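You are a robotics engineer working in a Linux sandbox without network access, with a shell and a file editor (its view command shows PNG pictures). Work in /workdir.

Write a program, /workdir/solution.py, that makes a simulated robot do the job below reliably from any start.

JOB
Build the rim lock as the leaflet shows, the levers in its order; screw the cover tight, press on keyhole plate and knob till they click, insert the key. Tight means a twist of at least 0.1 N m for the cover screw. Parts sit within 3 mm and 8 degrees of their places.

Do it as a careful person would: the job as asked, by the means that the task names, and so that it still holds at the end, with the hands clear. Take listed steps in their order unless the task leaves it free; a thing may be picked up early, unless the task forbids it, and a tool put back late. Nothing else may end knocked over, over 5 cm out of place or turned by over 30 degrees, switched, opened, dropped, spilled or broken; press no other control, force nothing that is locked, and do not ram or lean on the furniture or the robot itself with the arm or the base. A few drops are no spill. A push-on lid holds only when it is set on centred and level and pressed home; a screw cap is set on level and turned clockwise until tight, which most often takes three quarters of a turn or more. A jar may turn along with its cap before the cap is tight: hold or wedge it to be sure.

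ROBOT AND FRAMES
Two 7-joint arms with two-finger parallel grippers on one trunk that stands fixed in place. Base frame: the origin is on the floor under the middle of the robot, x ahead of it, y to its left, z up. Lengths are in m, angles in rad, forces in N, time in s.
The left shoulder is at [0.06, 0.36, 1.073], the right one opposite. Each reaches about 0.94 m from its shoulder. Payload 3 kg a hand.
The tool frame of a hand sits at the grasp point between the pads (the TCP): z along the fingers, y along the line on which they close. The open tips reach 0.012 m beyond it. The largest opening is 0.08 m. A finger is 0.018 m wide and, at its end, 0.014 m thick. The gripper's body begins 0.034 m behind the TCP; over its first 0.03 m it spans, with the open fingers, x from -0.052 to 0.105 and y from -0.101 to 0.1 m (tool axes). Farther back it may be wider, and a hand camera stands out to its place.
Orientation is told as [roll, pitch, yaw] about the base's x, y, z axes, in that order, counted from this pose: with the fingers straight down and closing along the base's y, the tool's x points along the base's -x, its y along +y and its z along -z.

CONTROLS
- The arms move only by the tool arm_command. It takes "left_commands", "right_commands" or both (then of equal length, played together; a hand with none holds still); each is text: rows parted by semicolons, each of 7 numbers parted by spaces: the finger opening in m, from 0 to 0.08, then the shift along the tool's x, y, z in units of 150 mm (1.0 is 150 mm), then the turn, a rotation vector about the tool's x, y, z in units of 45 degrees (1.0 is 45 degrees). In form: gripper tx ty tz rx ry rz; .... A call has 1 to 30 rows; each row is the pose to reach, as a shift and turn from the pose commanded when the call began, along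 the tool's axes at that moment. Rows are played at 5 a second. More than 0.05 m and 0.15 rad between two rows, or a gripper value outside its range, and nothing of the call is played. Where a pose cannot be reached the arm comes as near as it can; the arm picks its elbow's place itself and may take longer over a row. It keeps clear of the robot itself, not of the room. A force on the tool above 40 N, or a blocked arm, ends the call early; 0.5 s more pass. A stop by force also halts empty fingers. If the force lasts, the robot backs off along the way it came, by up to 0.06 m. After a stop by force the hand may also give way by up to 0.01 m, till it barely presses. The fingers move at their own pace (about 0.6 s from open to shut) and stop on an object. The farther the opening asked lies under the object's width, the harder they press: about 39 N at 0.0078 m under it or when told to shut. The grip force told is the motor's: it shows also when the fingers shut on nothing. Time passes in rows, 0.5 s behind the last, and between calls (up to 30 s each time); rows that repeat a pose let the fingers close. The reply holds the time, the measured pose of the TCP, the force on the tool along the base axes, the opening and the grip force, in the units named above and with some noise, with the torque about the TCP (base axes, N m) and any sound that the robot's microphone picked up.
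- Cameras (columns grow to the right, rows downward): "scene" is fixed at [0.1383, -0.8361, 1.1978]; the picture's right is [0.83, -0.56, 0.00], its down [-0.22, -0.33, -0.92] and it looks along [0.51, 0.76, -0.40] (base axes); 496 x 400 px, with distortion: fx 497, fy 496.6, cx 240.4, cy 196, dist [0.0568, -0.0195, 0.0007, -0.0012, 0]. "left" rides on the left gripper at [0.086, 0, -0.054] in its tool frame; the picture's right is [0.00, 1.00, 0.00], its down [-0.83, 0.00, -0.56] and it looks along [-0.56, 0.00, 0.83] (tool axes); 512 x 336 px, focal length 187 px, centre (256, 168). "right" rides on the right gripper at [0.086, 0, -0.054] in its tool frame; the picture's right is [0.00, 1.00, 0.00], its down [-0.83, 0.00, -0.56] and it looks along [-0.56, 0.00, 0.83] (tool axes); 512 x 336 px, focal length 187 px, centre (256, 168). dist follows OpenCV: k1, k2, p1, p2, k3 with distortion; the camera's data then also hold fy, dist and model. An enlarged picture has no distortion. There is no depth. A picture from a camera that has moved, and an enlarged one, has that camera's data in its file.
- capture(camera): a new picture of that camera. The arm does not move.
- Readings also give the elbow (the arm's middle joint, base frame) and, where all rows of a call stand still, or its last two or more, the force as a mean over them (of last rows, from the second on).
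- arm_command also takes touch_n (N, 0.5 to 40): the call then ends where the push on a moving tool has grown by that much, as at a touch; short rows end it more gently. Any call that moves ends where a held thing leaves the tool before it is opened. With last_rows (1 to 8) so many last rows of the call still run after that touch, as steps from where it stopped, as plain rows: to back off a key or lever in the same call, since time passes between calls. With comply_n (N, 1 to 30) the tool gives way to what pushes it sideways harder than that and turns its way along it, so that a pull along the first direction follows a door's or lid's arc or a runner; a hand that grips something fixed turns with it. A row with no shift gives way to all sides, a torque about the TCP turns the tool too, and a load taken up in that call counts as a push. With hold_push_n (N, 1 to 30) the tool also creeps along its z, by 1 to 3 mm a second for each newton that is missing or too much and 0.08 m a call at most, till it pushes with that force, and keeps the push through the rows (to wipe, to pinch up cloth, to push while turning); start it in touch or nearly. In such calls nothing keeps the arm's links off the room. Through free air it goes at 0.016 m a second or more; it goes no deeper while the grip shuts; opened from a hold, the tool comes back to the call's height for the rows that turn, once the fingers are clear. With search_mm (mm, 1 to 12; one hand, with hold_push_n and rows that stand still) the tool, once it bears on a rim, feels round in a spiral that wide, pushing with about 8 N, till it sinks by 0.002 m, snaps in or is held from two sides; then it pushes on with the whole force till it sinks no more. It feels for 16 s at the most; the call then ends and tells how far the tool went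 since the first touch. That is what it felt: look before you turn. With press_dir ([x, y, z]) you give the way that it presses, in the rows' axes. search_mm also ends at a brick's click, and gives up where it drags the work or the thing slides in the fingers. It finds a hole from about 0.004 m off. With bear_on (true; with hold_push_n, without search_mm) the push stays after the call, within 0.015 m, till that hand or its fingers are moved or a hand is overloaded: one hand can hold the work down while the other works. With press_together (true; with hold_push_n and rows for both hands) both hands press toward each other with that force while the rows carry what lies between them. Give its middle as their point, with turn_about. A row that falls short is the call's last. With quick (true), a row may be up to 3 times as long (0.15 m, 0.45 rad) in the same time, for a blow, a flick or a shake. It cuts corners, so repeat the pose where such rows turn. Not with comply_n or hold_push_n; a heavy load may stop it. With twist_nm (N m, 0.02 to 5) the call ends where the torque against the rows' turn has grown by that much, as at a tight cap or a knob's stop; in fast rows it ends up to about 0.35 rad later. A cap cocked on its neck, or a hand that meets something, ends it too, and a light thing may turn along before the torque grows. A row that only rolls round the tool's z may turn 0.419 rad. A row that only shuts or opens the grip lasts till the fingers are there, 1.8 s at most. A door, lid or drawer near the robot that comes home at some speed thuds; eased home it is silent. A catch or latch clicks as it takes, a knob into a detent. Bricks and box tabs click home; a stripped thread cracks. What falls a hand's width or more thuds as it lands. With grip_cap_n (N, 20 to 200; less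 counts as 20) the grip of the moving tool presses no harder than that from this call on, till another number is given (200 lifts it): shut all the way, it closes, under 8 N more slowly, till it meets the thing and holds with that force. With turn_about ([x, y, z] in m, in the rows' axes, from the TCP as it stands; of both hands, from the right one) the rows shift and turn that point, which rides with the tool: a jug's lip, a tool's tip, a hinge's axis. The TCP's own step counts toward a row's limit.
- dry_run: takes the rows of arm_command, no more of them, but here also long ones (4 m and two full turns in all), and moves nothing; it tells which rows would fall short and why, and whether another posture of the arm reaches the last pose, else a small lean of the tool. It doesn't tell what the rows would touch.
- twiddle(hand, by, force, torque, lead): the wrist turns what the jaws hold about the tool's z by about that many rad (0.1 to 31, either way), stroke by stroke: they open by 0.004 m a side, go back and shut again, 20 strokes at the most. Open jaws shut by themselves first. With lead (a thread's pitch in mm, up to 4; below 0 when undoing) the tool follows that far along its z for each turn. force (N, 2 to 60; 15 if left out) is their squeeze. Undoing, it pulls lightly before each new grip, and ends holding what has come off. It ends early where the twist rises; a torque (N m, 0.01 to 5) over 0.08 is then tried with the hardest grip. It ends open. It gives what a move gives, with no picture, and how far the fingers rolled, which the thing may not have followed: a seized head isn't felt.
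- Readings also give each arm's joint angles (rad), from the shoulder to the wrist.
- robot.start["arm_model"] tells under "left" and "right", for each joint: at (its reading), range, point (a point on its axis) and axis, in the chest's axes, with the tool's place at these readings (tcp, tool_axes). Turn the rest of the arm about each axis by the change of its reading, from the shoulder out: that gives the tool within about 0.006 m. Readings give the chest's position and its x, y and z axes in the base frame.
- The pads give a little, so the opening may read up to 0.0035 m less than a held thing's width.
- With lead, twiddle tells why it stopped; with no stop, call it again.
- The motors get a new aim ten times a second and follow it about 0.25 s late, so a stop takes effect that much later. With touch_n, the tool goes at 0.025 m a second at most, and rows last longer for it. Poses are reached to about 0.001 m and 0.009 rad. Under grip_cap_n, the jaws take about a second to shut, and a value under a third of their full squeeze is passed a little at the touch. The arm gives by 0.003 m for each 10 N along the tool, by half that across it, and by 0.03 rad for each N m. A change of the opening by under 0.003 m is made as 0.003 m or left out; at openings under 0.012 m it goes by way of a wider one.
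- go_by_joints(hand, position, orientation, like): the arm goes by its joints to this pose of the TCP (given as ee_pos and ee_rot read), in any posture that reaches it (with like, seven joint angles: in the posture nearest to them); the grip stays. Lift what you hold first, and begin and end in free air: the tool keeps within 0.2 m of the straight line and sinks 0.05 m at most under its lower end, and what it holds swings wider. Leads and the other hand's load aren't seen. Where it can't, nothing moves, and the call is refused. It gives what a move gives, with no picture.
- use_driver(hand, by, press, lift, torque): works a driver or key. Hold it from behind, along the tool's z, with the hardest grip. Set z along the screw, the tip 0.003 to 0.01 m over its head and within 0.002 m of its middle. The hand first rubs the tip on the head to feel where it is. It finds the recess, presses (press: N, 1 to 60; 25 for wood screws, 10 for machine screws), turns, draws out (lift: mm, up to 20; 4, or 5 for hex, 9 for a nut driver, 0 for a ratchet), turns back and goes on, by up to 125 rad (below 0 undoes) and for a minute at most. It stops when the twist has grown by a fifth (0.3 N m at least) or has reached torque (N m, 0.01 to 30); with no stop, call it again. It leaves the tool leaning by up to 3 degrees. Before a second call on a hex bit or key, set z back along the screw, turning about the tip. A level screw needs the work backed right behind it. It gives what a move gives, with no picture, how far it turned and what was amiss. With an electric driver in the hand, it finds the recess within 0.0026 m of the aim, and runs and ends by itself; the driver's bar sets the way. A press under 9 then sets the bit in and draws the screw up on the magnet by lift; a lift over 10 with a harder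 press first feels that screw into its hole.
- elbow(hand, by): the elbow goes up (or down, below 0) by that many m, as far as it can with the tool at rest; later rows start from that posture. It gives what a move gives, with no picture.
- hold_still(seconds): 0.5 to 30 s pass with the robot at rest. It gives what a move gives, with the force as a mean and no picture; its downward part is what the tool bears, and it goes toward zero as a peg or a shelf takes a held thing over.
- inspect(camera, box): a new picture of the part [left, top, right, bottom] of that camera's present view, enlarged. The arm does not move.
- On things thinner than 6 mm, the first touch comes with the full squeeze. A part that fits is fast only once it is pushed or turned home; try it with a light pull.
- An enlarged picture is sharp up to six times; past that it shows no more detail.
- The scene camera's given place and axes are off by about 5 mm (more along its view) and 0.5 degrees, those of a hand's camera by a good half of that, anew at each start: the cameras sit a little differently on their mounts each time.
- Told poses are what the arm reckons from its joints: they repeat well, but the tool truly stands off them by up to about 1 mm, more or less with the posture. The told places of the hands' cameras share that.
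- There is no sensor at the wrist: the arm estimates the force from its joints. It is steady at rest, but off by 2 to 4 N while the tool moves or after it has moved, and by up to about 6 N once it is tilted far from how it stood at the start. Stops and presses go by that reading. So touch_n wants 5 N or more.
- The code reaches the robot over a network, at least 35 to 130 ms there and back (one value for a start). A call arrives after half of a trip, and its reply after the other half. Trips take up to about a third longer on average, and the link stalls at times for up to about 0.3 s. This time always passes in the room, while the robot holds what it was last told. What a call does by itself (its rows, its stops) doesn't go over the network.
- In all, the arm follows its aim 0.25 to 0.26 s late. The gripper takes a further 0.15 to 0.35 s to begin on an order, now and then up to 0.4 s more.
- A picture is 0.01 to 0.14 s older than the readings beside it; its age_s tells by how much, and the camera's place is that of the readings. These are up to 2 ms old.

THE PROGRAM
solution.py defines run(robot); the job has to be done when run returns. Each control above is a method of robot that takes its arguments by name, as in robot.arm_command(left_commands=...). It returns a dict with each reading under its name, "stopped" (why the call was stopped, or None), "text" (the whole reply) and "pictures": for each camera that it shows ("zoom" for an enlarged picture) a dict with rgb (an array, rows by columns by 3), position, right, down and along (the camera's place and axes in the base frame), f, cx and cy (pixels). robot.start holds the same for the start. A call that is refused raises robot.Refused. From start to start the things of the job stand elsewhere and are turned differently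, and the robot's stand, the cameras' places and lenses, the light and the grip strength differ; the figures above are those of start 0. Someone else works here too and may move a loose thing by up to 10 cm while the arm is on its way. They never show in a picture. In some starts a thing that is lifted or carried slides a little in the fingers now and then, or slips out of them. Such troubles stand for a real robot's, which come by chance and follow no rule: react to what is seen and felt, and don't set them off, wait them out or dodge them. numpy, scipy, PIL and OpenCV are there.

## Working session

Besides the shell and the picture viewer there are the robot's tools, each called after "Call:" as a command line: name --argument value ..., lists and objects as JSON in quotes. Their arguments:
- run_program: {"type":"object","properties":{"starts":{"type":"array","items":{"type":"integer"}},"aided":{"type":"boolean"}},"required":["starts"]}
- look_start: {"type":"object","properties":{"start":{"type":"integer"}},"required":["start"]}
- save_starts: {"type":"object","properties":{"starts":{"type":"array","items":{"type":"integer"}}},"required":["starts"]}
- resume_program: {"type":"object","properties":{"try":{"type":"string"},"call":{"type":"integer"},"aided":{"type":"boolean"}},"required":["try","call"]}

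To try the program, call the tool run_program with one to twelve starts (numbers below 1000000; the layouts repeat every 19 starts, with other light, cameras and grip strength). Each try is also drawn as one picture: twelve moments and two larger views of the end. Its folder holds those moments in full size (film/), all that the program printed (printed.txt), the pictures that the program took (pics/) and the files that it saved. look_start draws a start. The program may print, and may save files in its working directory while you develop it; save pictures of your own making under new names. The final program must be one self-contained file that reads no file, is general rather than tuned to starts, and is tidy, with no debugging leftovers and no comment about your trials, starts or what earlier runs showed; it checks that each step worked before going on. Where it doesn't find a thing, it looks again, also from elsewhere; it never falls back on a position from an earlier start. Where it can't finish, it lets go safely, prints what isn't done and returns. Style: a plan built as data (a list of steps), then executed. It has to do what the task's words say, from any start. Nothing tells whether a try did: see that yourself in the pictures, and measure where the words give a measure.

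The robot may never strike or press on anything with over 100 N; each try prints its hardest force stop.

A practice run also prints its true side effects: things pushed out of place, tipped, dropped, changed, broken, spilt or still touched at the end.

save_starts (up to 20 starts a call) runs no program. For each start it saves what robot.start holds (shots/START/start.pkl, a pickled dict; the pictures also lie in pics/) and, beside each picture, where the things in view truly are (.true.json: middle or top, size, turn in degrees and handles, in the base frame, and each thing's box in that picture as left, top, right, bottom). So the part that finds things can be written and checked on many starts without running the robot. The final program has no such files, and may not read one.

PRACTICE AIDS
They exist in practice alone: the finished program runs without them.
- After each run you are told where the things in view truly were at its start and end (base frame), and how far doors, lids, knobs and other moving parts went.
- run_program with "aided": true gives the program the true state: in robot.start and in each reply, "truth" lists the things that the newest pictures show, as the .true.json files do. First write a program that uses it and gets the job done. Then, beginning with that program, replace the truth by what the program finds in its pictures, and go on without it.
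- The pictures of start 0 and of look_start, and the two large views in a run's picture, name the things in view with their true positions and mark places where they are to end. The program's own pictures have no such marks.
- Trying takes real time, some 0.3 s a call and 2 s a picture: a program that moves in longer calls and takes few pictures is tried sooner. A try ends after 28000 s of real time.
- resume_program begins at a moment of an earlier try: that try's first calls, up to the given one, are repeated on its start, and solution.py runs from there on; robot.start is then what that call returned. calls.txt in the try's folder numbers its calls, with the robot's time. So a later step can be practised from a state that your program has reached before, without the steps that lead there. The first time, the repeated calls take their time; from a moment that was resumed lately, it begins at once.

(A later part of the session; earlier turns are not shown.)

```bash
cd /workdir; cat src/g_locksmith.py src/h_plan.py; cat build.py dev.py w/x_dev.py w/x_cfg.py w/lg.sh
```

```text
from f_lookout import *

# ----------------------------------------------------------------------------
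# The skills
# ----------------------------------------------------------------------------


@dataclass
class Seat:
    """Where a part belongs in the case.

    It has to be lined up from `entry` mm above; `mates` are points of fitted parts, as
    (name, point), that it follows; `push` is the force that takes it home.
    """
    pose: np.ndarray
    entry: float
    mates: tuple = ()
    push: float = 7.0


class Locksmith:
    """The left hand brings the parts from its side and watches; the right one builds."""

    COMFORT = 780.0
    MOST_SLIDE = 44.0

    def __init__(self, robot):
        self.robot, self.bench = robot, Bench()
        self.left, self.right = Arm(robot, "left"), Arm(robot, "right")
        self.lookout = Lookout(self.bench, (self.left, self.right))
        self.seats, self.lever_order = {}, None
        self.holder = self.held = self.grasp = None

    # -- getting about

    def carry(self, arm, *targets, **options):
        """Moves an arm; a part that it holds goes along."""
        done = arm.move(*targets, **options)
        self.note_hold()
        return done

    def note_hold(self):
        if not self.held:
            return
        name, arm, grasp = self.held, self.holder, self.grasp
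        if arm.width < max(grasp.grip.width - 5, 1):
            self.holder = self.held = None
            self.bench.put(name, grasp.source)
            raise Setback(f"the {name} slipped out of the {arm.side} hand")
        self.bench.put(name, arm.pose @ inverse(grasp.tool))

    def travel(self, arm, goal):
        """Goes to the goal over all that is in the way, and no higher than needed."""
        points = np.vstack([finger_points(arm.width)[::6], PALM_SKIN[::3]])
        without = []
        if arm is self.holder:
            points = np.vstack([points, apply(inverse(self.grasp.tool), KINDS[self.held].shape.points[::3])])
            without = [self.held]
        relief = Relief(self.bench.bodies(*without), 8.0)
        start, height = arm.aim, max(arm.aim[2, 3], goal[2, 3])
        ends = [lifted(end, height - end[2, 3]) for end in (start, goal)]
        path = [ends[0], *arm.way(*ends, 6.0, 3.0)]
        rise = max(0.0, 9 - min(relief.clearance(apply(tool, points)) for tool in path))
        first, last = (arm.within_reach(lifted(end, rise)) for end in ends)
        if not self.carry(arm, first, first, last, last, goal):
            raise Setback(f"the {arm.side} arm was stopped on its way")

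    def park(self, arm):
        goal = flat(620, 330 * arm.sign, 930) @ DOWN
        if np.abs(arm.aim - goal).max() > 1:
            self.travel(arm, goal)

    def watch(self, point):
        """Puts the left camera where it sees this point from the side, under the right hand."""
        goal = flat(*point[:2], 850, -50) @ shift(x=-240) @ turn("y", -20) @ DOWN
        if np.abs(self.left.aim - goal).max() > 15:
            self.travel(self.left, goal)
        self.left.set_opening(80)

    # -- taking stock

    def take_stock(self):
        for arm in (self.left, self.right):
            arm.move(lifted(arm.aim, max(0, 1040 - arm.aim[2, 3])), flat(680, 235 * arm.sign, 1040) @ DOWN)
        for arm in (self.left, self.right):
            viewpoints = [flat(x, y * arm.sign, z, yaw * arm.sign) @ DOWN for x, y, z, yaw in
                          ((680, 235, 1040, 0), (700, 300, 1000, -35), (720, 200, 1060, 25), (620, 260, 960, 0))]
            if not any(arm.move(viewpoint) and arm.calibrate() for viewpoint in viewpoints):
                raise Setback(f"the {arm.side} camera does not show its fingers clearly")
            if not any(arm.move(viewpoint) and self.lookout.survey(arm) for viewpoint in viewpoints):
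                raise Setback(f"not all parts were found on the {arm.side}")

    def read_leaflet(self):
        arm = self.right
        self.left.move(flat(620, 330, 1000) @ DOWN)
        for x, y, z, pitch in ((720, -70, 1090, 30), (740, 0, 1060, 40), (740, -180, 1040, 40)):
            arm.move(flat(x, y, z) @ turn("y", -pitch) @ DOWN)
            self.lever_order = self.lookout.read_leaflet(arm)
            if self.lever_order:
                return
        raise Setback("the leaflet could not be read")

    # -- taking and leaving things

    def approach(self, arm, name, choose):
        """Comes over a thing and looks at it; gives the grasp chosen for where it lies now."""
        grasp = choose()
        for _ in range(3):
            if grasp is None:
                raise Setback(f"no way to take the {name}")
            over = lifted(grasp.source @ grasp.tool, 30)
            self.travel(arm, over)
            arm.set_opening(max(grasp.opening, 30))
            if not self.lookout.check(arm, name):
                raise Setback(f"the {name} is not where it was")
            grasp = choose()
            if grasp and np.abs(to_vector(inverse(over) @ grasp.source @ grasp.tool)[3:]).max() < 0.2:
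                return grasp
        raise Setback(f"the {name} does not lie still")

    def take(self, arm, name, choose):
        grasp = self.approach(arm, name, choose)
        tool = grasp.source @ grasp.tool
        arm.opening = grasp.opening
        arm.move(lifted(tool, 30), lifted(tool, 14))
        arm.lower(14)
        if arm.pose[2, 3] > tool[2, 3] + 2:
            arm.move(lifted(tool, 30))
            raise Setback(f"the fingers met something on their way to the {name}")
        arm.set_opening(0)
        if abs(arm.width - grasp.grip.width) > 3.5:
            arm.set_opening(grasp.opening)
            arm.move(lifted(tool, 30))
            raise Setback(f"the fingers did not shut on the {name}")
        self.holder, self.held, self.grasp = arm, name, grasp

    def let_go(self, gap, rise=30):
        arm = self.holder
        self.note_hold()
        self.holder = self.held = None
        arm.set_opening(arm.width + gap)
        arm.move(lifted(arm.aim, rise), step=8)

    def lay_down(self):
        arm, tool = self.holder, self.grasp.target @ self.grasp.tool
        self.travel(arm, lifted(tool, 8))
        arm.lower(8.5)
        self.let_go(8)

    def slide(self, arm, name, distance):
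        """Draws a thing toward the arm along the table."""
        self.take(arm, name, lambda: Planner(self.bench, name).slide(arm, distance))
        self.carry(arm, self.grasp.target @ inverse(self.grasp.source) @ arm.aim, step=4)
        self.let_go(6)

    def draw_near(self, name, far_point):
        """Slides the rack or the case till its farthest place is in easy reach of the right hand."""
        distance = np.linalg.norm((apply(self.bench.pose(name), far_point) - self.right.shoulder)[:2])
        if distance > self.COMFORT + 8:
            self.park(self.left)
            self.slide(self.right, name, min(distance - self.COMFORT, self.MOST_SLIDE))

    def fetch(self, name):
        """Gets a part into the right hand, by way of the left one where that is plainer."""
        def target():
            return self.target_of(name)

        def direct():
            return next(Planner(self.bench, name).grasps(self.right, self.bench.pose(name), target()), None)

        def by_left():
            return Planner(self.bench, name).hand_over(self.left, self.right, self.bench.pose(name), target())

        plainest = next(Planner(self.bench, name).grasps(self.right, None, target()), None)
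        if plainest is None:
            raise Setback(f"no way to put the {name} in its place")
        grasp = direct()
        if grasp is None or grasp.lean() > plainest.lean() + 4 and by_left():
            self.park(self.right)
            if by_left() is None:
                self.slide(self.left, name, 70)
            self.take(self.left, name, by_left)
            self.lay_down()
        self.park(self.left)
        self.take(self.right, name, direct)

    # -- building

    def target_of(self, name):
        """A part's seat in the base frame, moved as far as its mates sit off their own seats."""
        seat, change = self.seats[name], np.eye(4)
        if seat.mates:
            planned = np.array([apply(self.seats[mate].pose, point) for mate, point in seat.mates])
            actual = np.array([apply(self.bench.built[mate], point) for mate, point in seat.mates])
            a, b = ((points - points.mean(0)) @ (1, 1j, 0) for points in (planned, actual))
            change = (shift(*actual.mean(0)[:2]) @ turn("z", np.degrees(np.angle(np.vdot(a, b))))
                      @ shift(*-planned.mean(0)[:2]))
        return self.bench.pose("case") @ change @ seat.pose

    def aim_for(self, name):
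        """The tool's pose with the held part in its seat."""
        planned = self.grasp.target
        target = self.target_of(name)
        if not KINDS[name].period:
            target = target @ turn("z", yaw_of(inverse(target) @ planned))
        return min(KINDS[name].alike(target), key=lambda alike: abs(wrap(yaw_of(alike) - yaw_of(planned)))) @ self.grasp.tool

    def line_up(self, name):
        """Brings the held part over its seat, by what both cameras see of it and of the lock."""
        arm, seat, shape = self.right, self.seats[name], KINDS[name].shape
        for _ in range(3):
            mates = {mate for mate, _ in seat.mates}
            views = self.lookout.view_lock((arm, self.left), apply(self.bench.pose(name), shape.corners))
            self.note_hold()
            fit = self.lookout.in_hand(views, name, arm.pose, self.grasp)
            if fit.share < self.lookout.SEEN:
                raise Setback(f"the {name} is not in the hand as it was")
            self.grasp.tool = inverse(fit.pose) @ arm.pose
            self.note_hold()
            for mate in mates:
                self.lookout.in_lock(views, mate)
            goal = lifted(self.aim_for(name), seat.entry + 4)
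            corners = apply(fit.pose, shape.corners)
            if np.linalg.norm(apply(goal @ inverse(arm.pose), corners) - corners, axis=1).max() < 3:
                return
            self.carry(arm, goal)

    def insert(self, name):
        arm, seat = self.right, self.seats[name]
        self.travel(arm, lifted(self.aim_for(name), seat.entry + 4))
        self.watch(self.target_of(name)[:3, 3])
        for _ in range(3):
            self.line_up(name)
            home = self.aim_for(name)
            arm.settle(lifted(home, seat.entry + 1), 0.25)
            arm.lower(seat.entry + 1.5, seat.push)
            if arm.pose[2, 3] < home[2, 3] + 1.2:
                return
            self.carry(arm, lifted(home, seat.entry + 4), step=8)
        raise Setback(f"the {name} does not go into its place")

    def fit(self, name):
        if self.held != name:
            self.fetch(name)
        self.insert(name)
        self.let_go(Planner.RELEASE)
        del self.bench.loose[name]
        seat = inverse(self.bench.pose("case")) @ self.target_of(name)
        self.bench.built[name] = seat
        views = self.lookout.view_lock([self.right], apply(self.bench.pose(name), KINDS[name].shape.corners))
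        if not self.lookout.in_lock(views, name):
            raise Setback(f"the {name} does not show in its place")
from g_locksmith import *

# ----------------------------------------------------------------------------
# The plan
# ----------------------------------------------------------------------------


def seats(lever_order):
    """The parts in the leaflet's order, each with its place in the case."""
    square = ((-4, 0, 0), (4, 0, 0))
    return {
        "follower": Seat(flat(*HUB, FLOOR), 13),
        "latch": Seat(flat(0.2, 22, FLOOR), 22),
        "snib": Seat(flat(26, 54, FLOOR), 22),
        "spring": Seat(flat(-28, 22, FLOOR), 10),
        "bolt": Seat(flat(0.2, -14, FLOOR), 28),
        "link": Seat(flat(-28.9, 22, 11), 10, (("follower", (0, -16, 17)), ("latch", (-8, 0, 17)))),
        **{lever: Seat(flat(*PIVOT, 6 + 3 * level), 25 - 3 * level) for level, lever in enumerate(lever_order)},
        "cover": Seat(flat(0, 0, RIM), 7),
        "first screw": Seat(flat(*SCREW_POSTS[0], 22.5), 5),
        "second screw": Seat(flat(*SCREW_POSTS[1], 22.5), 5),
        "spindle": Seat(flat(*HUB, FLOOR), 25, tuple(("follower", point) for point in square)),
        "keyhole plate": Seat(flat(*KEYWAY, LID), 4.5, (("cover", (1, -38, 0)), ("cover", (19, -38, 0))), 30),
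        "rose": Seat(flat(*HUB, LID), 27, (("spindle", (0, 0, 50)),)),
        "key": Seat(flat(*KEYWAY, FLOOR), 31, (("keyhole plate", (0, 0, 6)),)),
        "knob": Seat(flat(*HUB, 36), 18, (("spindle", (0, 0, 50)),), 30),
    }
#!/usr/bin/env python3
"""usage: build.py [extra dev files...]  -> solution.py"""
import sys,glob,re
out=[]
for f in sorted(glob.glob('/workdir/src/[a-z]_*.py'))+sys.argv[1:]:
    s=open(f).read()
    s=re.sub(r'^from [a-z]_\w+ import \*\n','',s,flags=re.M)
    out.append(s.strip('\n')+'\n')
open('/workdir/solution.py','w').write('\n\n'.join(out))
compile(open('/workdir/solution.py').read(),'solution.py','exec')
print(sum(o.count('\n') for o in out),'lines')
#!/usr/bin/env python3
"""usage: dev.py STOP [try step] [extra.py]: builds a dev solution.py; prints the call to resume at"""
import sys,pickle,zlib,base64,subprocess,glob
a=sys.argv[1:]; sk=[x[5:] for x in a if x.startswith('skip=')]; a=[x for x in a if not x.startswith('skip=')]; SK=[i for r in (sk[0].split(',') if sk else []) for i in range(int(r.split('-')[0]),int(r.split('-')[-1])+1)]; extra=[x for x in a if x.endswith('.py')]; a=[x for x in a if x not in extra]; st=''
if len(a)>1:
    raw=open(glob.glob(f'/workdir/runs/{a[1]}*')[0]+'/state%02d.pkl'%int(a[2]),'rb').read(); st=base64.b64encode(zlib.compress(raw)).decode(); print('resume',glob.glob(f'/workdir/runs/{a[1]}*')[0].split('/')[-1],'call',pickle.loads(raw)['n'])
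open('/workdir/w/x_cfg.py','w').write(f'STOP={a[0]}\nSKIP={SK}\nKEEP=True\nSTATE="{st}"\n')
subprocess.run(['python3','/workdir/build.py','/workdir/w/x_cfg.py','/workdir/w/x_dev.py',*extra])
import pickle,time,base64,zlib
np.set_printoptions(suppress=True,linewidth=200,precision=2)
LOG=open('log.txt','w')
def log(*a): print(*a,file=LOG,flush=True)
class Counting:
    def __init__(s,r,n): s.r,s.n,s.start,s.truth=r,n,r.start,{}; s.Refused=r.Refused
    def __getattr__(s,k):
        f=getattr(s.r,k)
        def g(**kw):
            o=f(**kw); s.n+=1
            for t in (o.get('truth') or []): s.truth[t['name']]=t
            if k not in('inspect','capture'):
                h='left' if 'left_commands' in kw or kw.get('hand')=='left' else 'right'
                extra=[l for l in o['text'].split('\n') if not re.match(r'(t:|left_|right_|chest|\w+ joints allow)',l)]
                log('  #%d %s %s rows=%d %s p=%s w=%.1f F=%s %s %s'%(s.n,k[:7],h[0],kw.get(h+'_commands','').count(';')+1,{a:b for a,b in kw.items() if 'commands' not in a} or '',np.array(o[h+'_ee_pos'])*1e3,o[h+'_gripper_width']*1e3,np.array(o[h+'_wrist_force']).round(1),'',' | '.join(extra)[:300]))
            return o
        return g
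import re
NF=[0]; _bf=best_fit
def best_fit(pictures,shape,guesses,doubt,**o):
    f=_bf(pictures,shape,guesses,doubt,**o); name=next((n for n,k in KINDS.items() if k.shape is shape),'x').split()[-1]; NF[0]+=1
    d=to_vector(inverse(guesses[0])@f.pose)
    log('  fit%d %s %s p=%s yaw %.1f tilt %.1f share %.2f n %d d0=%s %s'%(NF[0],sys._getframe(2).f_code.co_name,name,f.pose[:3,3],yaw_of(f.pose),tilt_of(f.pose),f.share,f.count,d[:3],np.degrees(d[3:])))
    ims=[]
    for p in pictures:
        im=np.ascontiguousarray((255*(p.rgb[:,:,::-1]/255.)**0.75).astype(np.uint8))
        for q in p.project(apply(f.pose,p.edges_of(shape,f.pose)[0])): cv2.circle(im,tuple((q*8).round().astype(int)),5,(0,0,255),-1,cv2.LINE_AA,3)
        ims.append(cv2.resize(im,(int(336*im.shape[1]/im.shape[0]),336),interpolation=cv2.INTER_AREA))
    cv2.imwrite('fit%03d.jpg'%NF[0],np.hstack(ims))
    if KEEP: pickle.dump(dict(name=name,pics=[dict(rgb=cv2.imencode('.png',p.rgb)[1],f=p.focal,c=p.centre,camera=p.camera,blockers=[(next((n for n,k in KINDS.items() if k.shape is s),'PALM' if s is PALM else 'FINGER'),T) for s,T in p.blockers]) for p in pictures],guesses=guesses,doubt=doubt,o=o,pose=f.pose),open('fit%03d.pkl'%NF[0],'wb'))
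    return f
import sys
def snapshot(w,i):
    w.right.read(w.robot.hold_still(seconds=0.5))
    st=dict(i=i,n=w.robot.n,loose=w.bench.loose,built=w.bench.built,order=w.lever_order,arms=[{k:getattr(a,k) for k in('aim','opening','correction','offset')} for a in(w.left,w.right)])
    pickle.dump(st,open('state%02d.pkl'%i,'wb'))
def restore(w,st):
    fix=lambda D:{k:from_vector(to_vector(v)) for k,v in D.items()}
    w.bench.loose.update(fix(st['loose'])); w.bench.built.update(fix(st['built'])); w.lever_order=st['order']
    for a,d in zip((w.left,w.right),st['arms']): a.__dict__.update(d); a.read(w.robot.start); np.abs(a.aim-a.pose).max()>2 and (print("REPLAY OFF",(a.aim-a.pose)[:3,3]),setattr(a,'aim',a.pose))
    w.seats=seats(w.lever_order) if w.lever_order else {}
def run(robot):
    st=pickle.loads(zlib.decompress(base64.b64decode(STATE))) if STATE else None
    w=Locksmith(Counting(robot,st['n'] if st else 0))
    if st: restore(w,st)
    i=st['i'] if st else 0; t0=time.time()
    while i<STOP:
        if w.lever_order: w.seats=seats(w.lever_order)
        steps=[('take_stock',),('read_leaflet',),('draw_near','rack',(-26,44,0)),('draw_near','case',(26,54,0))]+[('fit',n) for n in w.seats]
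        if i>=len(steps): break
        if i in SKIP: i+=1; continue
        log('STEP',i,steps[i][:2])
        for k in range(3):
            try: getattr(w,steps[i][0])(*steps[i][1:]); break
            except Setback as e: print('step',i,'SETBACK',e); log('SETBACK',e)
        else: break
        if steps[i][0]=='fit':
            d=to_vector(inverse(w.seats[steps[i][1]].pose)@w.bench.built[steps[i][1]]); print(i,steps[i][1],d[:3],np.degrees(d[3:]),round(time.time()-t0))
        i+=1; snapshot(w,i)
    if 'after' in globals(): after(w)
    print('stopped before',i,round(time.time()-t0),'s')
STOP=16
SKIP=[]
KEEP=True
STATE="eJylmHlUE+caxgOEHURRERfKUjZFKVURVMg3FQUEhACioFYSwkCCIcEsKoiVsgYIojVuWCyKRcEqWqGu8EXEBRXKEhBXwIhQWYIsVkHhTsK951zvaXCOd/6Yc/LOkzm/73nfb3kngXigZRpBce0S2QpVGCLvyUIVlsg7Q6jOZLO5qEgeJvI41FiR0IjFj46JtQ+lsTmofTSfyWNQOYoHeqEclMZmcXkcPo0n2i8SqiuUIqEmK3xcsl/kTUgRuamEidJEASJbbxVvojcxVUTXFqqH82JjUPmfVCOcRemC8edqQhUXka+vr9cYdilu3gSeKCzdLYFy5+oO/rG7YE3aCbZepAxKsg0t52bpwwDCk6sGu1KQwBXONCwOgucHpct1GRqZpOgPdvAwrZQ/MkRHztwXxTFfzAeHB1jJOq095a+rO/vHxmTgjmFUzlPTNIQw4dUHRBiGkBjGZvJEdC26rnxYdP1PBzUdwxQsNDOqaS6Ht27saPKrlAG+6V+XtNTGyvk/+iQcf5SBSOeVyuPwnfo0hc6481BO/dcVpHbbQ7d/mEFDyNayTbJbl8p/9aOvtzAYI43suzkmx/wuhW59Bi+mOpPKo9En5PxwwUt2seAyRNd6s3sfyYDVfLeXSZFWMH39gHoxKwPRLRsNw+JQ793Q4RJM9/Ox5XsDihygg02js2AjH2mJPcT1P/YtjJHahTOMLUB58c4OOaeu4zRKHG47OfJKmwjzYSYr7wP22kzV5ob6sO/Bwdy7xDMl7SSS2bDUwyoZ+dv70FEsDs/bblToHPcLSnRLB8sNNzWn3wiOQeIm88W/3WkvbzGQSfTPD5IkTc8UdhbXJat0h+LE1Alj8lEzJroN5UwIWxsaoKIzswquOrbCY4QiA0kLd9mV1ZvA34/UZlsNpyCOpAVeWBxqXZG80cZ07kbrhyViQ3DA67VLS+BWJJW70td7uja4d0C8UMY3A9teWo/IYbdlh9+Jy8MJqxeLMpns7ThwDRteOJJ/r4LT9FRilobIwIbi0KqeuPryNbuX7RTcSEMszhHkcfi6okGh89FkfFOs84i0cq4taMmNQWwnuUZuqZeQAi7aORw0f0gKd/qg8LblXdSwHV5c3e10Bg+PuZa7ST/8GHQPNs/wZ90gywDl41DbnrKu8oS6qmkZ8oI74y2Pw+vPchW6r66fTXi8qLucu313/RN2ONL+rSHF+VRfOSfy3K8rg9tJ64QdCto0adfXJrhpIzkoysJBa5x8c+evx+/BaE5Oz1UfbFX6ucWvc7SXFLjvNDFvTxJyRD2wE4vDyyYPFLpJ2m9W+HhYgCIQdcWOEol4qflcneZpAQSgzr8qrZd0/afLw3LaRCejgnC8tNocNBwH64bmyPs73lVBf/ul838OkoGMp2Vx4b+owtwjkv2qwSnI1Kf3bbA4XJZadF2u08zXlsbnWYCLwyHxZ7tRxMH+L/t4b3Mwy7/suOnZyeAt11XBat4s3WSFl5VIo35mKTBaVPCipaQJ+G5VCZnc1QNsOynPDa02w1LvxxFG36Uhs85vzjHs6oGupVPi6zCdz6YHXMFIKOTvSvtTRXOd+IDP5cr3iwPh8o76rP6bNFBlFsl7h2F2DfHMTRbjxFSLpk68/rsGRPl2RjXBu46jOarve6BlSkzkDSMSFMj8E3J4AuS2neZDLA7O7jqsJ9cZGqibNv1kB7de6G/bvjZAvPhGpn/bR1WQXDN8JelHBArWpl+Tm7k5dzIv3gz3ukqlbZl4m6IIDtYF5sH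47GxK44gMDPGPHBzKN4GeDxv7CEIBkvE4ZBMWh4LAp921mK7L2G9YcNgaxJzao1qWv1U8SL4mzZljDbxEo3O0ppiCPJtDg3LMVxucM53N8c4mLo2Dbg/nMD5XoRVzHle9870NONzhnF8SZdDQKfV+4PZBkrPY1VOqkYTEeRscxeIgMcfmnlx3mvxLSI5VM8nJeMOqVHKguF8yYHNLXVoefDq758HMAZJZplQx98c0QzXf4N6strDYYV9k6rWdrnnPpalKTU168aqplsxWauqyxHRDcypeTCaD9WW551uud/mYqTz3nvO8/rgwQe6TL+lkOh/Hiam/BY2ls5moWQx2Vpl44ivjPfSoxNm0R7mtErINc3chVykvOtI65ISXl8hlMb4s+0Y9FRtvtqcrxbynXbtcI0c5Zqhl/Yk1eLOvwY3hMFiRXwS6KOx18dZ+5aBDe/MlG2fFKAW1Z692XXYEJ6gmN4bBCmd+WeZPVn8Tc+dWslJSN/vC+KskllLSgtLojZPwWqqGVeqElATqOOW6p0837O2TgWnzbr8yelgEZ81aR3opSUaE/6ZsFbmWd/jkwfPEkitL520GAyOOUf6nuGKC3zilLTOA7PWkCOQSmlsuD8qABtpPs8VLqRvB4HB5ZooV9Ys8HaGKPbMaEpV66rNGOrAnVXmZtqwarTFm4D2kcuV9Y/j/gUu/li7qaleOaxFU3b56kvIS+E29tneMjrdYmSg1golOvPOvrAEzVwzLwJTZe+IYNvmw8fmqwdaxINi7oPUKQSJE+K6uS3Rt8sFqE0YFwHT6a+r8MloocMYxA01VvTDxogcrp5uA9WDMz2XGAi4FBFYuLHyPkZ54nBG3NhwfKV+oHsZnYC2qvHvXimDLO4HP7K0WBdX58mOQ8fGjRJcgFBBDi1mWgwDuqBZ/u6TQU1xTfau1PhiFyY3ul7ownWq+u3u6RjQU0/6uzFZxQyTPKZvdQgBoncr7Y752NFiZBA72YzqCbPlpUpUWPoPVaezPnQEYHZgb2HtzEjRqHeoNATW392RJtTkgELYsuBoYDwplRTPjyw0h0yV15gimGyj6ydX4IhUSCB6nGN+fhR/j30a9qjeHJtylalMvUkFP6Zvpcp14WZTgK6IzXnvZnHAM9HvM3v86Xf9P0/Vpm/BJ+/hpv4MKiVRONFf+OnnC1KiM6Ak9CCj03WezVgqdyX+eYCd1AscNJ5O7v34ArjMTB65EJiJZRnPNR7Q6wGwjl4BL+16CYvep5woqa+FL9wgkv3E9MqibwTstbYT/GdXsBQEr3k7phY0XthzLzM7AORnYMShLvsd4IGvHHwh1aGwOB6XxGGyWUn7DT7/z0I3+8SvPiiKriFH5keevym1JJZ6we/CH1aY6ZLiuKrmnYJkeEpr7nFhx3RPMSdseLNdJIefwXQ4ZmB0NsYw+9B5ErV9d9kaDDO5aNgS08clQa/o3fR8xXQI5YPayrun4RqjBjojg/uNsV8N+PEt3MybkhaiVZt2CCUft6jKTX0JCs/WQh1ojVBQJlkp6zURptHIajTpysglkOSyoMO/tgbM/6psO01HQ99qvF92YhkiOV1vPxeIlWzeuyzrZBGdG591+WxIMsqs8iSevBYndn2dSNzUB2Bww7+kGlA4t9Am8t2My6N7d8ZrLSMc1SHqjB+IwHqA3KYPFhppQFiLyfIY5GMhH7F1UtoE0373V59ookF/46plTUCNoYHEb1FW2wRS269U2TPfsO4Oa3xfPBpTOd0+sZ30A+aNFc++9oADJgyt/nF5jDEfX2KYr5l2DyzOmpg4+2LYJUtF6UAtEVYKE4Nuxgr5HgEBZwl1SfWd8vqJ8+38BlHw0ww=="
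#!/bin/bash
# usage: lg.sh try from_step [to_step]: compact log
awk -v a=$2 -v b=${3:-$2} '/^STEP/{on=($2>=a&&$2<=b)} on' /workdir/runs/$1*/log.txt | sed -E "s/arm_com //; s/ +/ /g; s/\[ /[/g; s/ \]/]/g; s/\{'touch_n': ([0-9]+)(.0)?\}/T\1/; s/stopped in row ([0-9]+) \((\w+) hand\): the force on the tool changed by as much as was asked[^|]*/TOUCH@\1/; s/rows=/r/" | cut -c1-${W:-170}
```

```bash
cd /workdir; ls runs; ls runs/027*; cat w/x_late.py; cat runs/027*/printed.txt | head -50; ls shots; ls w
```

```text
002_start0
003_start0
004_start0
005_start0
006_start0
007_start0
008_start0
010_start0
011_start0
012_start0
013_start0
014_start0
015_start0
016_start0
017_start0
018_start0
019_start0
020_start0
021_start0
022_start0
023_start0
024_start0
025_start0
026_start0
027_start0
calls.txt
film
film.png
fit001.jpg
fit001.pkl
fit002.jpg
fit002.pkl
fit003.jpg
fit003.pkl
fit004.jpg
fit004.pkl
fit005.jpg
fit005.pkl
fit006.jpg
fit006.pkl
fit007.jpg
fit007.pkl
fit008.jpg
fit008.pkl
fit009.jpg
fit009.pkl
fit010.jpg
fit010.pkl
fit011.jpg
fit011.pkl
fit012.jpg
fit012.pkl
fit013.jpg
fit013.pkl
fit014.jpg
fit014.pkl
fit015.jpg
fit015.pkl
fit016.jpg
fit016.pkl
fit017.jpg
fit017.pkl
fit018.jpg
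fit018.pkl
fit019.jpg
fit019.pkl
fit020.jpg
fit020.pkl
fit021.jpg
fit021.pkl
fit022.jpg
fit022.pkl
fit023.jpg
fit023.pkl
fit024.jpg
fit024.pkl
fit025.jpg
fit025.pkl
fit026.jpg
fit026.pkl
fit027.jpg
fit027.pkl
fit028.jpg
fit028.pkl
fit029.jpg
fit029.pkl
fit030.jpg
fit030.pkl
fit031.jpg
fit031.pkl
fit032.jpg
fit032.pkl
fit033.jpg
fit033.pkl
fit034.jpg
fit034.pkl
fit035.jpg
fit035.pkl
fit036.jpg
fit036.pkl
fit037.jpg
fit037.pkl
log.txt
pics
printed.txt
solution.py
state19.pkl
state20.pkl
state21.pkl
state22.pkl
def say(a): print('  ',[l for l in a.text.split('\n') if not re.match(r'(t:|left_|right_|chest|\w+ joints allow)',l)])
def where(w,n,T=None): d=to_vector(inverse(w.bench.pose('case'))@(w.bench.pose(n) if T is None else T)); print(n,'in case',d[:3],np.degrees(d[3:]))
def after(w):
    a=w.right
    for i,name in enumerate(('spindle','keyhole plate','rose','key','knob')):
        log('STEP',18+i); seat=w.seats[name]
        w.fetch(name)
        w.travel(a,lifted(w.aim_for(name),seat.entry+4)); w.watch(w.target_of(name)[:3,3]); w.line_up(name); home=w.aim_for(name)
        a.settle(lifted(home,seat.entry+1),0.25); a.lower(min(seat.entry+5,34),7); w.note_hold(); where(w,name); say(a)
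        if a.pose[2,3]>home[2,3]+seat.entry-3.5:
            a.play([a.aim]*3,hold_push_n=10,search_mm=2); a.aim=a.pose; w.note_hold(); where(w,name); say(a)
        a.lower(8,seat.push); w.note_hold(); where(w,name); say(a)
        w.let_go(2.4); w.bench.built[name]=inverse(w.bench.pose('case'))@w.bench.loose.pop(name)
        v=w.lookout.view_lock([a,w.left],apply(w.bench.pose(name),KINDS[name].shape.corners)); print(w.lookout.in_lock(v,name)); where(w,name)
        snapshot(w,19+i)
REPLAY OFF [ 0.37 -0.04 -4.9 ]
spindle in case [-49.73  38.02   5.27] [-0.19  0.13  0.  ]
   ["stopped in row 17 (right hand): the force on the tool changed by as much as was asked; the commanded pose now lies on the row's line, as far along as the tool got"]
spindle in case [-49.7   38.2    5.26] [-0.14  0.01  0.01]
   ["stopped in row 4 (right hand): the force on the tool changed by as much as was asked; the commanded pose now lies on the row's line, as far along as the tool got"]
True
spindle in case [-49.56  36.62   5.3 ] [-0.09  0.05  0.82]
keyhole plate in case [ 10.01 -37.79  28.16] [-0.25  0.1  -0.15]
   ["stopped in row 7 (right hand): the force on the tool changed by as much as was asked; the commanded pose now lies on the row's line, as far along as the tool got"]
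keyhole plate in case [ 10.78 -41.88  27.97] [0.38 0.11 0.54]
   ['the right tool went since the first touch: [-0.0037, -0.0022, 0.0003]', 'stopped in row 3 (right hand): it sank and bears again, or is held from two sides; the commanded pose is now the measured one']
keyhole plate in case [ 11.19 -41.88  26.57] [0.61 0.11 0.65]
   ['heard: snap']
True
keyhole plate in case [ 10.06 -38.15  27.03] [-0.05 -0.12 -0.01]
rose in case [-49.35  38.31  27.58] [-0.23 -0.12 30.04]
   ["stopped in row 19 (right hand): the force on the tool changed by as much as was asked; the commanded pose now lies on the row's line, as far along as the tool got"]
rose in case [-49.15  39.41  27.78] [-0.23 -0.12 29.93]
   ["stopped in row 5 (right hand): the force on the tool changed by as much as was asked; the commanded pose now lies on the row's line, as far along as the tool got"]
True
rose in case [-49.52  38.    27.75] [-0.06 -0.03 30.11]
key in case [ 10.36 -38.27   2.37] [ 0.12 -0.27  0.03]
   []
key in case [ 10.23 -38.33   2.46] [-0.11 -0.1   0.14]
   ["stopped in row 4 (right hand): the force on the tool changed by as much as was asked; the commanded pose now lies on the row's line, as far along as the tool got"]
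False
key in case [ 10.23 -38.33   2.46] [-0.11 -0.1   0.14]
Traceback (most recent call last):
  File "solution.py", line 1638, in run
    if 'after' in globals(): after(w)
                             ~~~~~^^^
  File "solution.py", line 1649, in after
    w.travel(a,lifted(w.aim_for(name),seat.entry+4)); w.watch(w.target_of(name)[:3,3]); w.line_up(name); home=w.aim_for(name)
                                                                                        ~~~~~~~~~^^^^^^
  File "solution.py", line 1508, in line_up
    raise Setback(f"the {name} is not in the hand as it was")
<run_path>.Setback: the knob is not in the hand as it was
0
1
10
11
12
13
14
15
16
17
18
2
3
4
5
6
7
8
9
big.py
case.pkl
dev.py
explore_007.py
fing.pkl
fits.py
geo_old.py
leafposes.pkl
lg.sh
lib0.py
m_case.py
m_case0.py
m_fing.py
m_left.png
m_left.py
m_right.png
m_right.py
m_scene.png
mod.py
montage.py
refit.py
t1.py
t_find.py
t_helix.py
t_leaf.py
t_leafpose.py
t_palm.py
t_plan.py
t_prof.py
t_spr.py
t_spring.py
tune.py
v.png
v2.png
x_cfg.py
x_dev.py
x_fine.py
x_late.py
x_palm.py
x_screw.py
x_survey.py
x_t1.py
```

View /workdir/runs/003_start0/leaf.png

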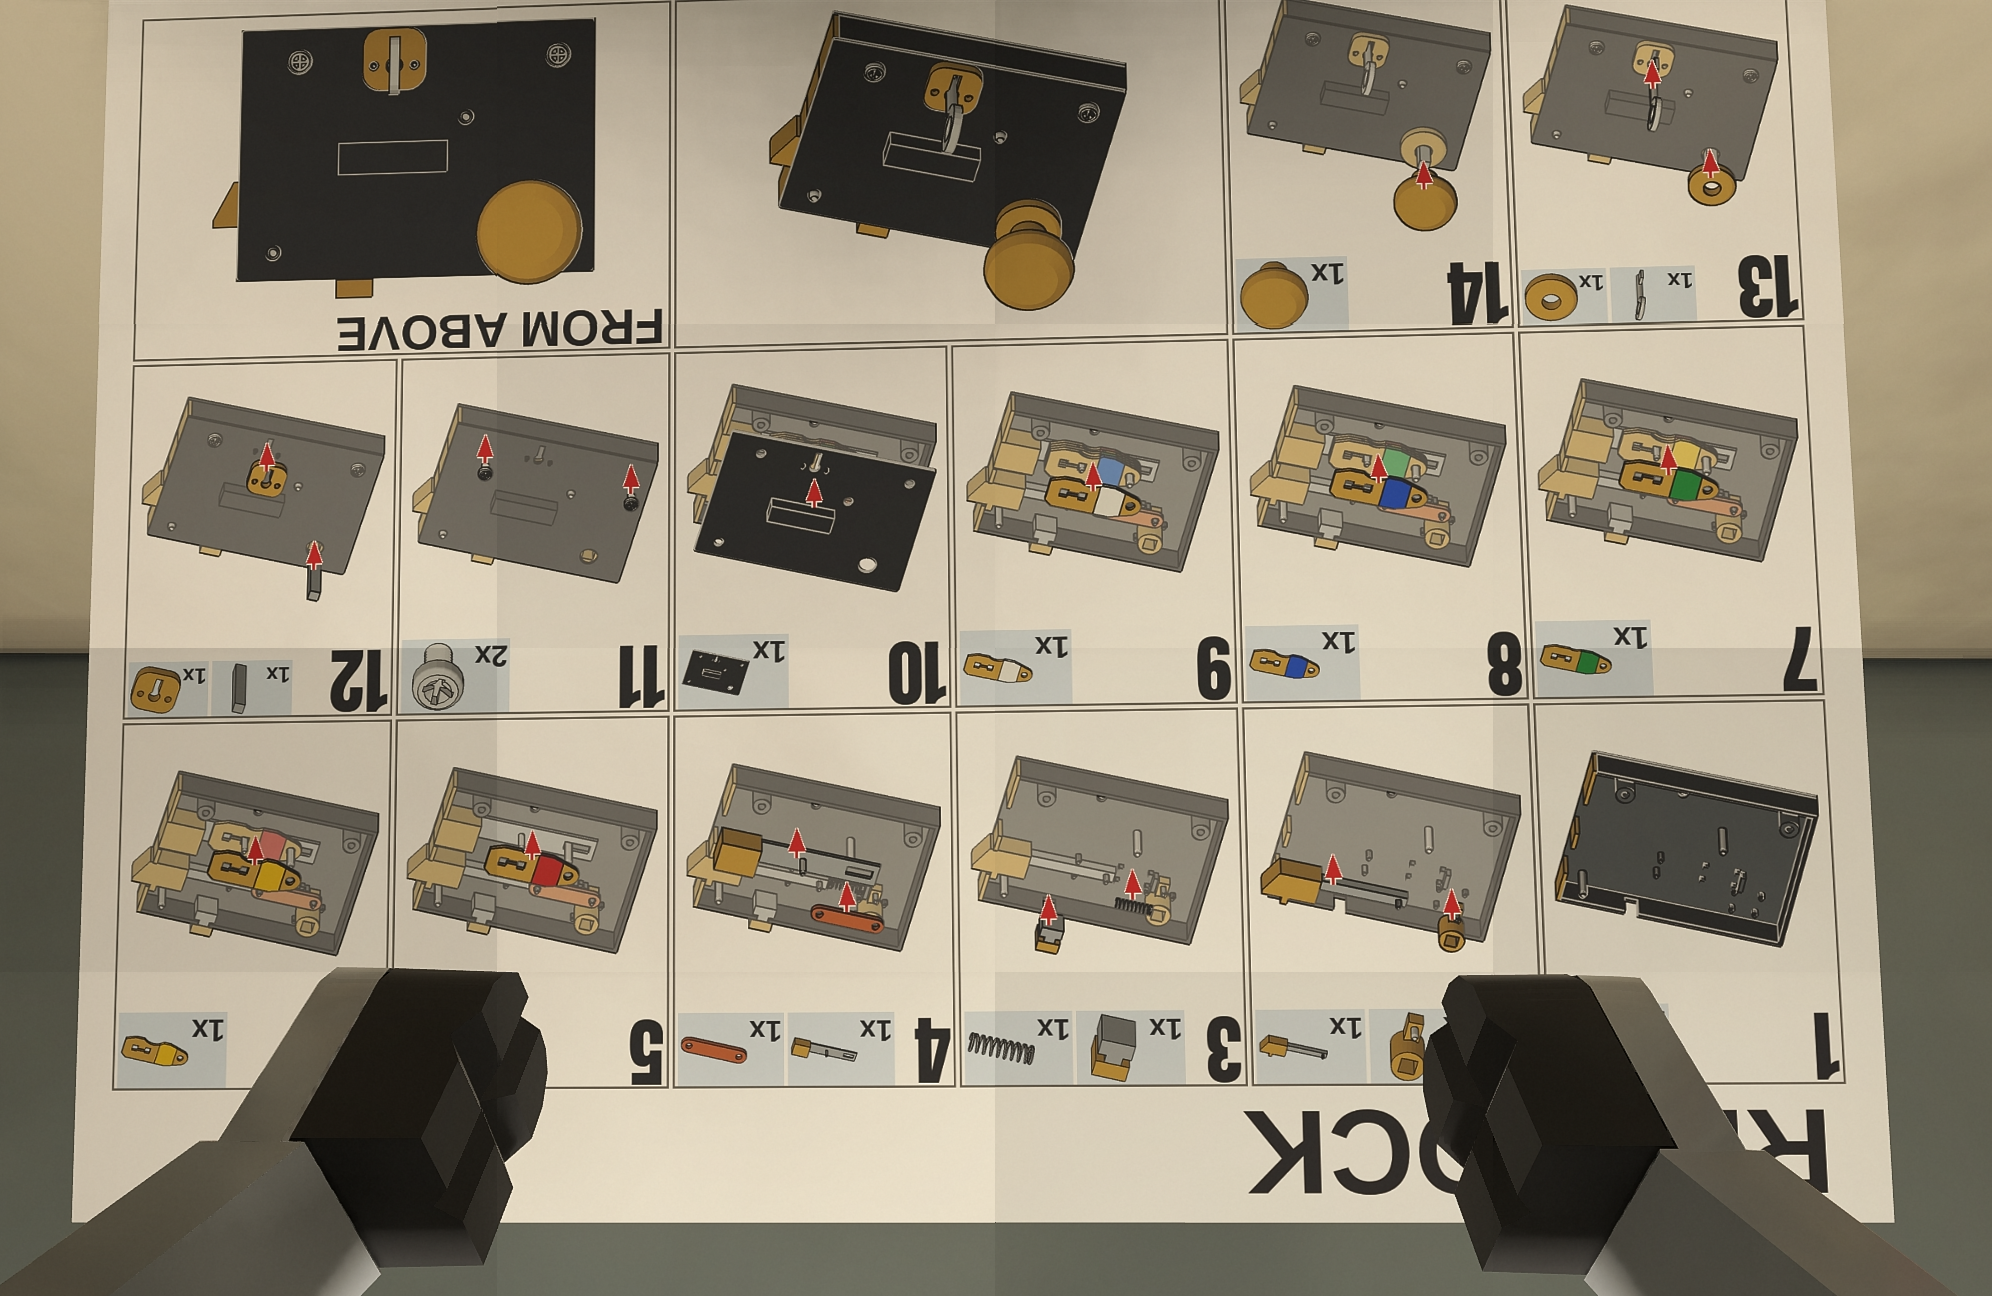

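```bash
cd /workdir; cat w/x_screw.py; cat runs/026*/printed.txt | head -30; grep -n -i twid runs/026*/log.txt runs/026*/calls.txt | cut -c1-420; tail -12 runs/026*/calls.txt | cut -c1-200; cat w/t_plan.py; cat w/refit.py w/fits.py
```

```text
def after(w):
    a=w.right
    name='first screw'; log('STEP',16)
    w.fetch(name)
    try: w.insert(name)
    except Setback as e: print(e)
    a.lower(20,7)
    w.note_hold(); print('in case',(inverse(w.bench.pose('case'))@w.bench.pose(name))[:3,3],'lean',tilt_of(a.pose@DOWN))
    def see(tag):
        p=w.left.look(apply(w.bench.pose('case'),np.array([[52,-41,27.],[52,-41,45]])),14); cv2.imwrite(tag+'.jpg',p.rgb[:,:,::-1])
    see('s0')
    for k,(by,lead) in enumerate(((6.3,0.7),(6.3,0.7),(12,0.7))):
        o=w.robot.twiddle(hand='right',by=by,force=15,torque=0.15,lead=lead); a.read(o); a.aim=a.pose
        print([l for l in o['text'].split('\n') if not l.startswith(('left','chest','right_j','right_el'))])
        see('s%d'%(k+1))
REPLAY OFF [ 0.37 -0.04 -4.9 ]
first screw in case [ 51.94 -41.85  22.44] [-0.23 -0.04  0.06]
   ['fingers rolled: 15.184', 'strokes: 8']
   ['fingers rolled: 15.708', 'strokes: 6']
   ['fingers rolled: 10.908', 'strokes: 9']
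first screw in case [ 51.7  -41.39  16.04] [-0.1   0.09  0.01]
-68.88145197217148
stopped before 16 503 s
runs/026_start0/log.txt:34:  #173 twiddle r rows=1 {'hand': 'right', 'by': 30.787608005179976, 'force': 15, 'torque': 0.2, 'lead': 0.05} p=[ 723.7 -152.   781.2] w=17.8 F=[-0.3  0.2 -0.4]  fingers rolled: 15.184 | strokes: 8
runs/026_start0/log.txt:35:  #174 twiddle r rows=1 {'hand': 'right', 'by': 30.787608005179976, 'force': 15, 'torque': 0.2, 'lead': 0.05} p=[ 723.2 -152.5  781.2] w=17.8 F=[-0.3 -0.5  0.4]  fingers rolled: 15.708 | strokes: 6
runs/026_start0/log.txt:36:  #175 twiddle r rows=1 {'hand': 'right', 'by': 30.787608005179976, 'force': 15, 'torque': 0.2, 'lead': 0.05} p=[ 722.5 -152.2  782.9] w=17.1 F=[-1.1 -0.6 -0.8]  fingers rolled: 10.908 | strokes: 9
runs/026_start0/calls.txt:173:173 281.8 s twiddle
runs/026_start0/calls.txt:174:174 341.9 s twiddle
runs/026_start0/calls.txt:175:175 420.6 s twiddle
170 217.8 s arm_command
171 219.0 s arm_command
172 220.9 s arm_command
173 281.8 s twiddle
174 341.9 s twiddle
175 420.6 s twiddle
176 422.1 s arm_command
177 422.2 s inspect
178 422.2 s inspect
179 422.6 s inspect
180 422.7 s inspect
181 424.3 s hold_still
from dev import *
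import re
class FR: start={f'{s}_{k}':v for s in('left','right') for k,v in dict(ee_rot=[0,0,0],ee_pos=[.6,0,1],gripper_width=.08,wrist_force=[0,0,0]).items()}
L,R=Arm(FR,'left'),Arm(FR,'right')
N={'case':'rim lock case','bolt':'dead bolt','latch':'bevelled latch','follower':'brass follower','cover':'black lock cover','rose':'brass rose',**{f'{c} lever':f'{c} lever' for c in LEVER_COLOURS}}
SE=[('follower',flat(-50,38,3)),('latch',flat(0,22,3)),('snib',flat(26,54,3)),('spring',flat(-28.3,22,3)),('bolt',flat(0,-14,3)),('link',flat(-29,22,11))]+[(f'{c} lever',flat(-22,-14,6+3*i)) for i,c in enumerate(LEVER_COLOURS)]+[('cover',flat(0,0,24)),('first screw',flat(52,-41,16)),('second screw',flat(-62,-40,16)),('spindle',flat(-50,38,3)),('keyhole plate',flat(10,-38,27)),('rose',flat(-50,38,27)),('key',flat(10,-38,3)),('knob',flat(-50,38,36))]
def desc(a,g,P):
    t=P@g.tool; return '%+d/%d'%(round(np.degrees(np.arcsin(g.tool[2,0]))),round(yaw_of(upright(t)@DOWN)))
for s in map(int,sys.argv[1:]):
    T=truth(s); b=Bench()
    for n,m in N.items():
        t=T[m]; sh=KINDS[n].shape; b.loose[n]=flat(t['centre'][0]*1e3,t['centre'][1]*1e3,t['foot_top_z'][0]*1e3,t['yaw'])@shift(*-sh.middle[:2])
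    t=T['copper link']; rk=b.loose['rack']=flat(t['centre'][0]*1e3,t['centre'][1]*1e3,740,t['yaw'])
    for n,P in RACK_PLACES.items(): b.loose[n]=rk@P
    b.loose['mat']=lifted(b.loose['case'],-3); b.loose['tray']=lifted(b.loose['red lever'],-16)@shift(27-50)
    b.loose.update(pickle.load(open('/workdir/w/leafposes.pkl','rb'))[s])
    if s in(11,13): b.loose['screwdriver']=flat(625,-70,740,90)
    out=[]; t0=time.time()
    for n,pt in (('rack',(-26,44,0)),('case',(26,54,0))):
        d=np.clip(np.hypot(*(apply(b.pose(n),pt)-R.shoulder)[:2])-780,0,44)
        if d>3:
            g=Planner(b,n).slide(R,d); out.append('[%s %d/%d]'%(n,np.linalg.norm((g.target-g.source)[:3,3]) if g else -1,d))
            if g: b.put(n,g.target)
    for n,S in SE:
        tg=b.pose('case')@S; P=Planner(b,n); g=next(P.grasps(R,b.pose(n),tg),None); o=n[:3]+' '
        if not g:
            h=P.hand_over(L,R,b.pose(n),tg)
            if not h and KINDS[n].handles:
                k=P.slide(L,70); o+='SL'
                if k: o+=desc(L,k,k.source)+'(%d)'%np.linalg.norm((k.target-k.source)[:3,3]); b.put(n,k.target); h=P.hand_over(L,R,b.pose(n),tg)
            if h: o+='L'+desc(L,h,h.source)+'>'; b.loose[n]=h.target; g=next(P.grasps(R,b.pose(n),tg),None)
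        out.append(o+(desc(R,g,g.target) if g else 'NONE!!%d'%(next(P.grasps(R,None,tg),None) is not None))); del b.loose[n]; b.built[n]=S
    print(s,' '.join(o for o in out if 'NONE' in o or '[' in o or re.search(r'[+-](1\d|[23]\d)/',o) and o[:3] not in('bol','lat')),round(time.time()-t0))
from dev import *
# refit.py run n[,n..] [zoom]: refit with present models and draw
ims=[]
for a in sys.argv[1:]:
    r,n=a.split(':'); P,d=loadfit(r,int(n)); sh=next(k.shape for m,k in KINDS.items() if m.endswith(d['name']))
    f=best_fit(P,sh,[d['pose']],d['doubt'],**d['o']); print(a,d['name'],'share %.2f n %d'%(f.share,f.count),to_vector(inverse(d['pose'])@f.pose)[:3])
    for p in P:
        q=p.project(apply(f.pose,sh.corners)); lo=np.clip(q.min(0)-12,0,None).astype(int); hi=np.minimum(q.max(0)+12,p.rgb.shape[1::-1]).astype(int); k=min(480/(hi-lo)); k=min(k,6)
        im=cv2.resize(bgr(p)[lo[1]:hi[1],lo[0]:hi[0]],None,fx=k,fy=k,interpolation=cv2.INTER_CUBIC)
        for u in (p.project(apply(f.pose,p.edges_of(sh,f.pose)[0]))-lo+.5)*k-.5: cv2.circle(im,tuple((u*8).round().astype(int)),9,(0,0,255),-1,cv2.LINE_AA,3)
        ims.append(im)
rows=[[]]
for im in ims:
    if sum(i.shape[1] for i in rows[-1])+im.shape[1]>1500: rows.append([])
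    rows[-1].append(im)
show(pad([pad(x,1) for x in rows if x],0))
from dev import *
r=glob.glob(f'/workdir/runs/{sys.argv[1]}*')[0]; ims=[cv2.imread(f'{r}/fit{int(n):03d}.jpg') for n in sys.argv[2:]]; rows=[[]]
for im in ims:
    if sum(i.shape[1] for i in rows[-1])+im.shape[1]>1560: rows.append([])
    rows[-1].append(im)
show(pad([pad(x,1) for x in rows if x],0),1560)
```

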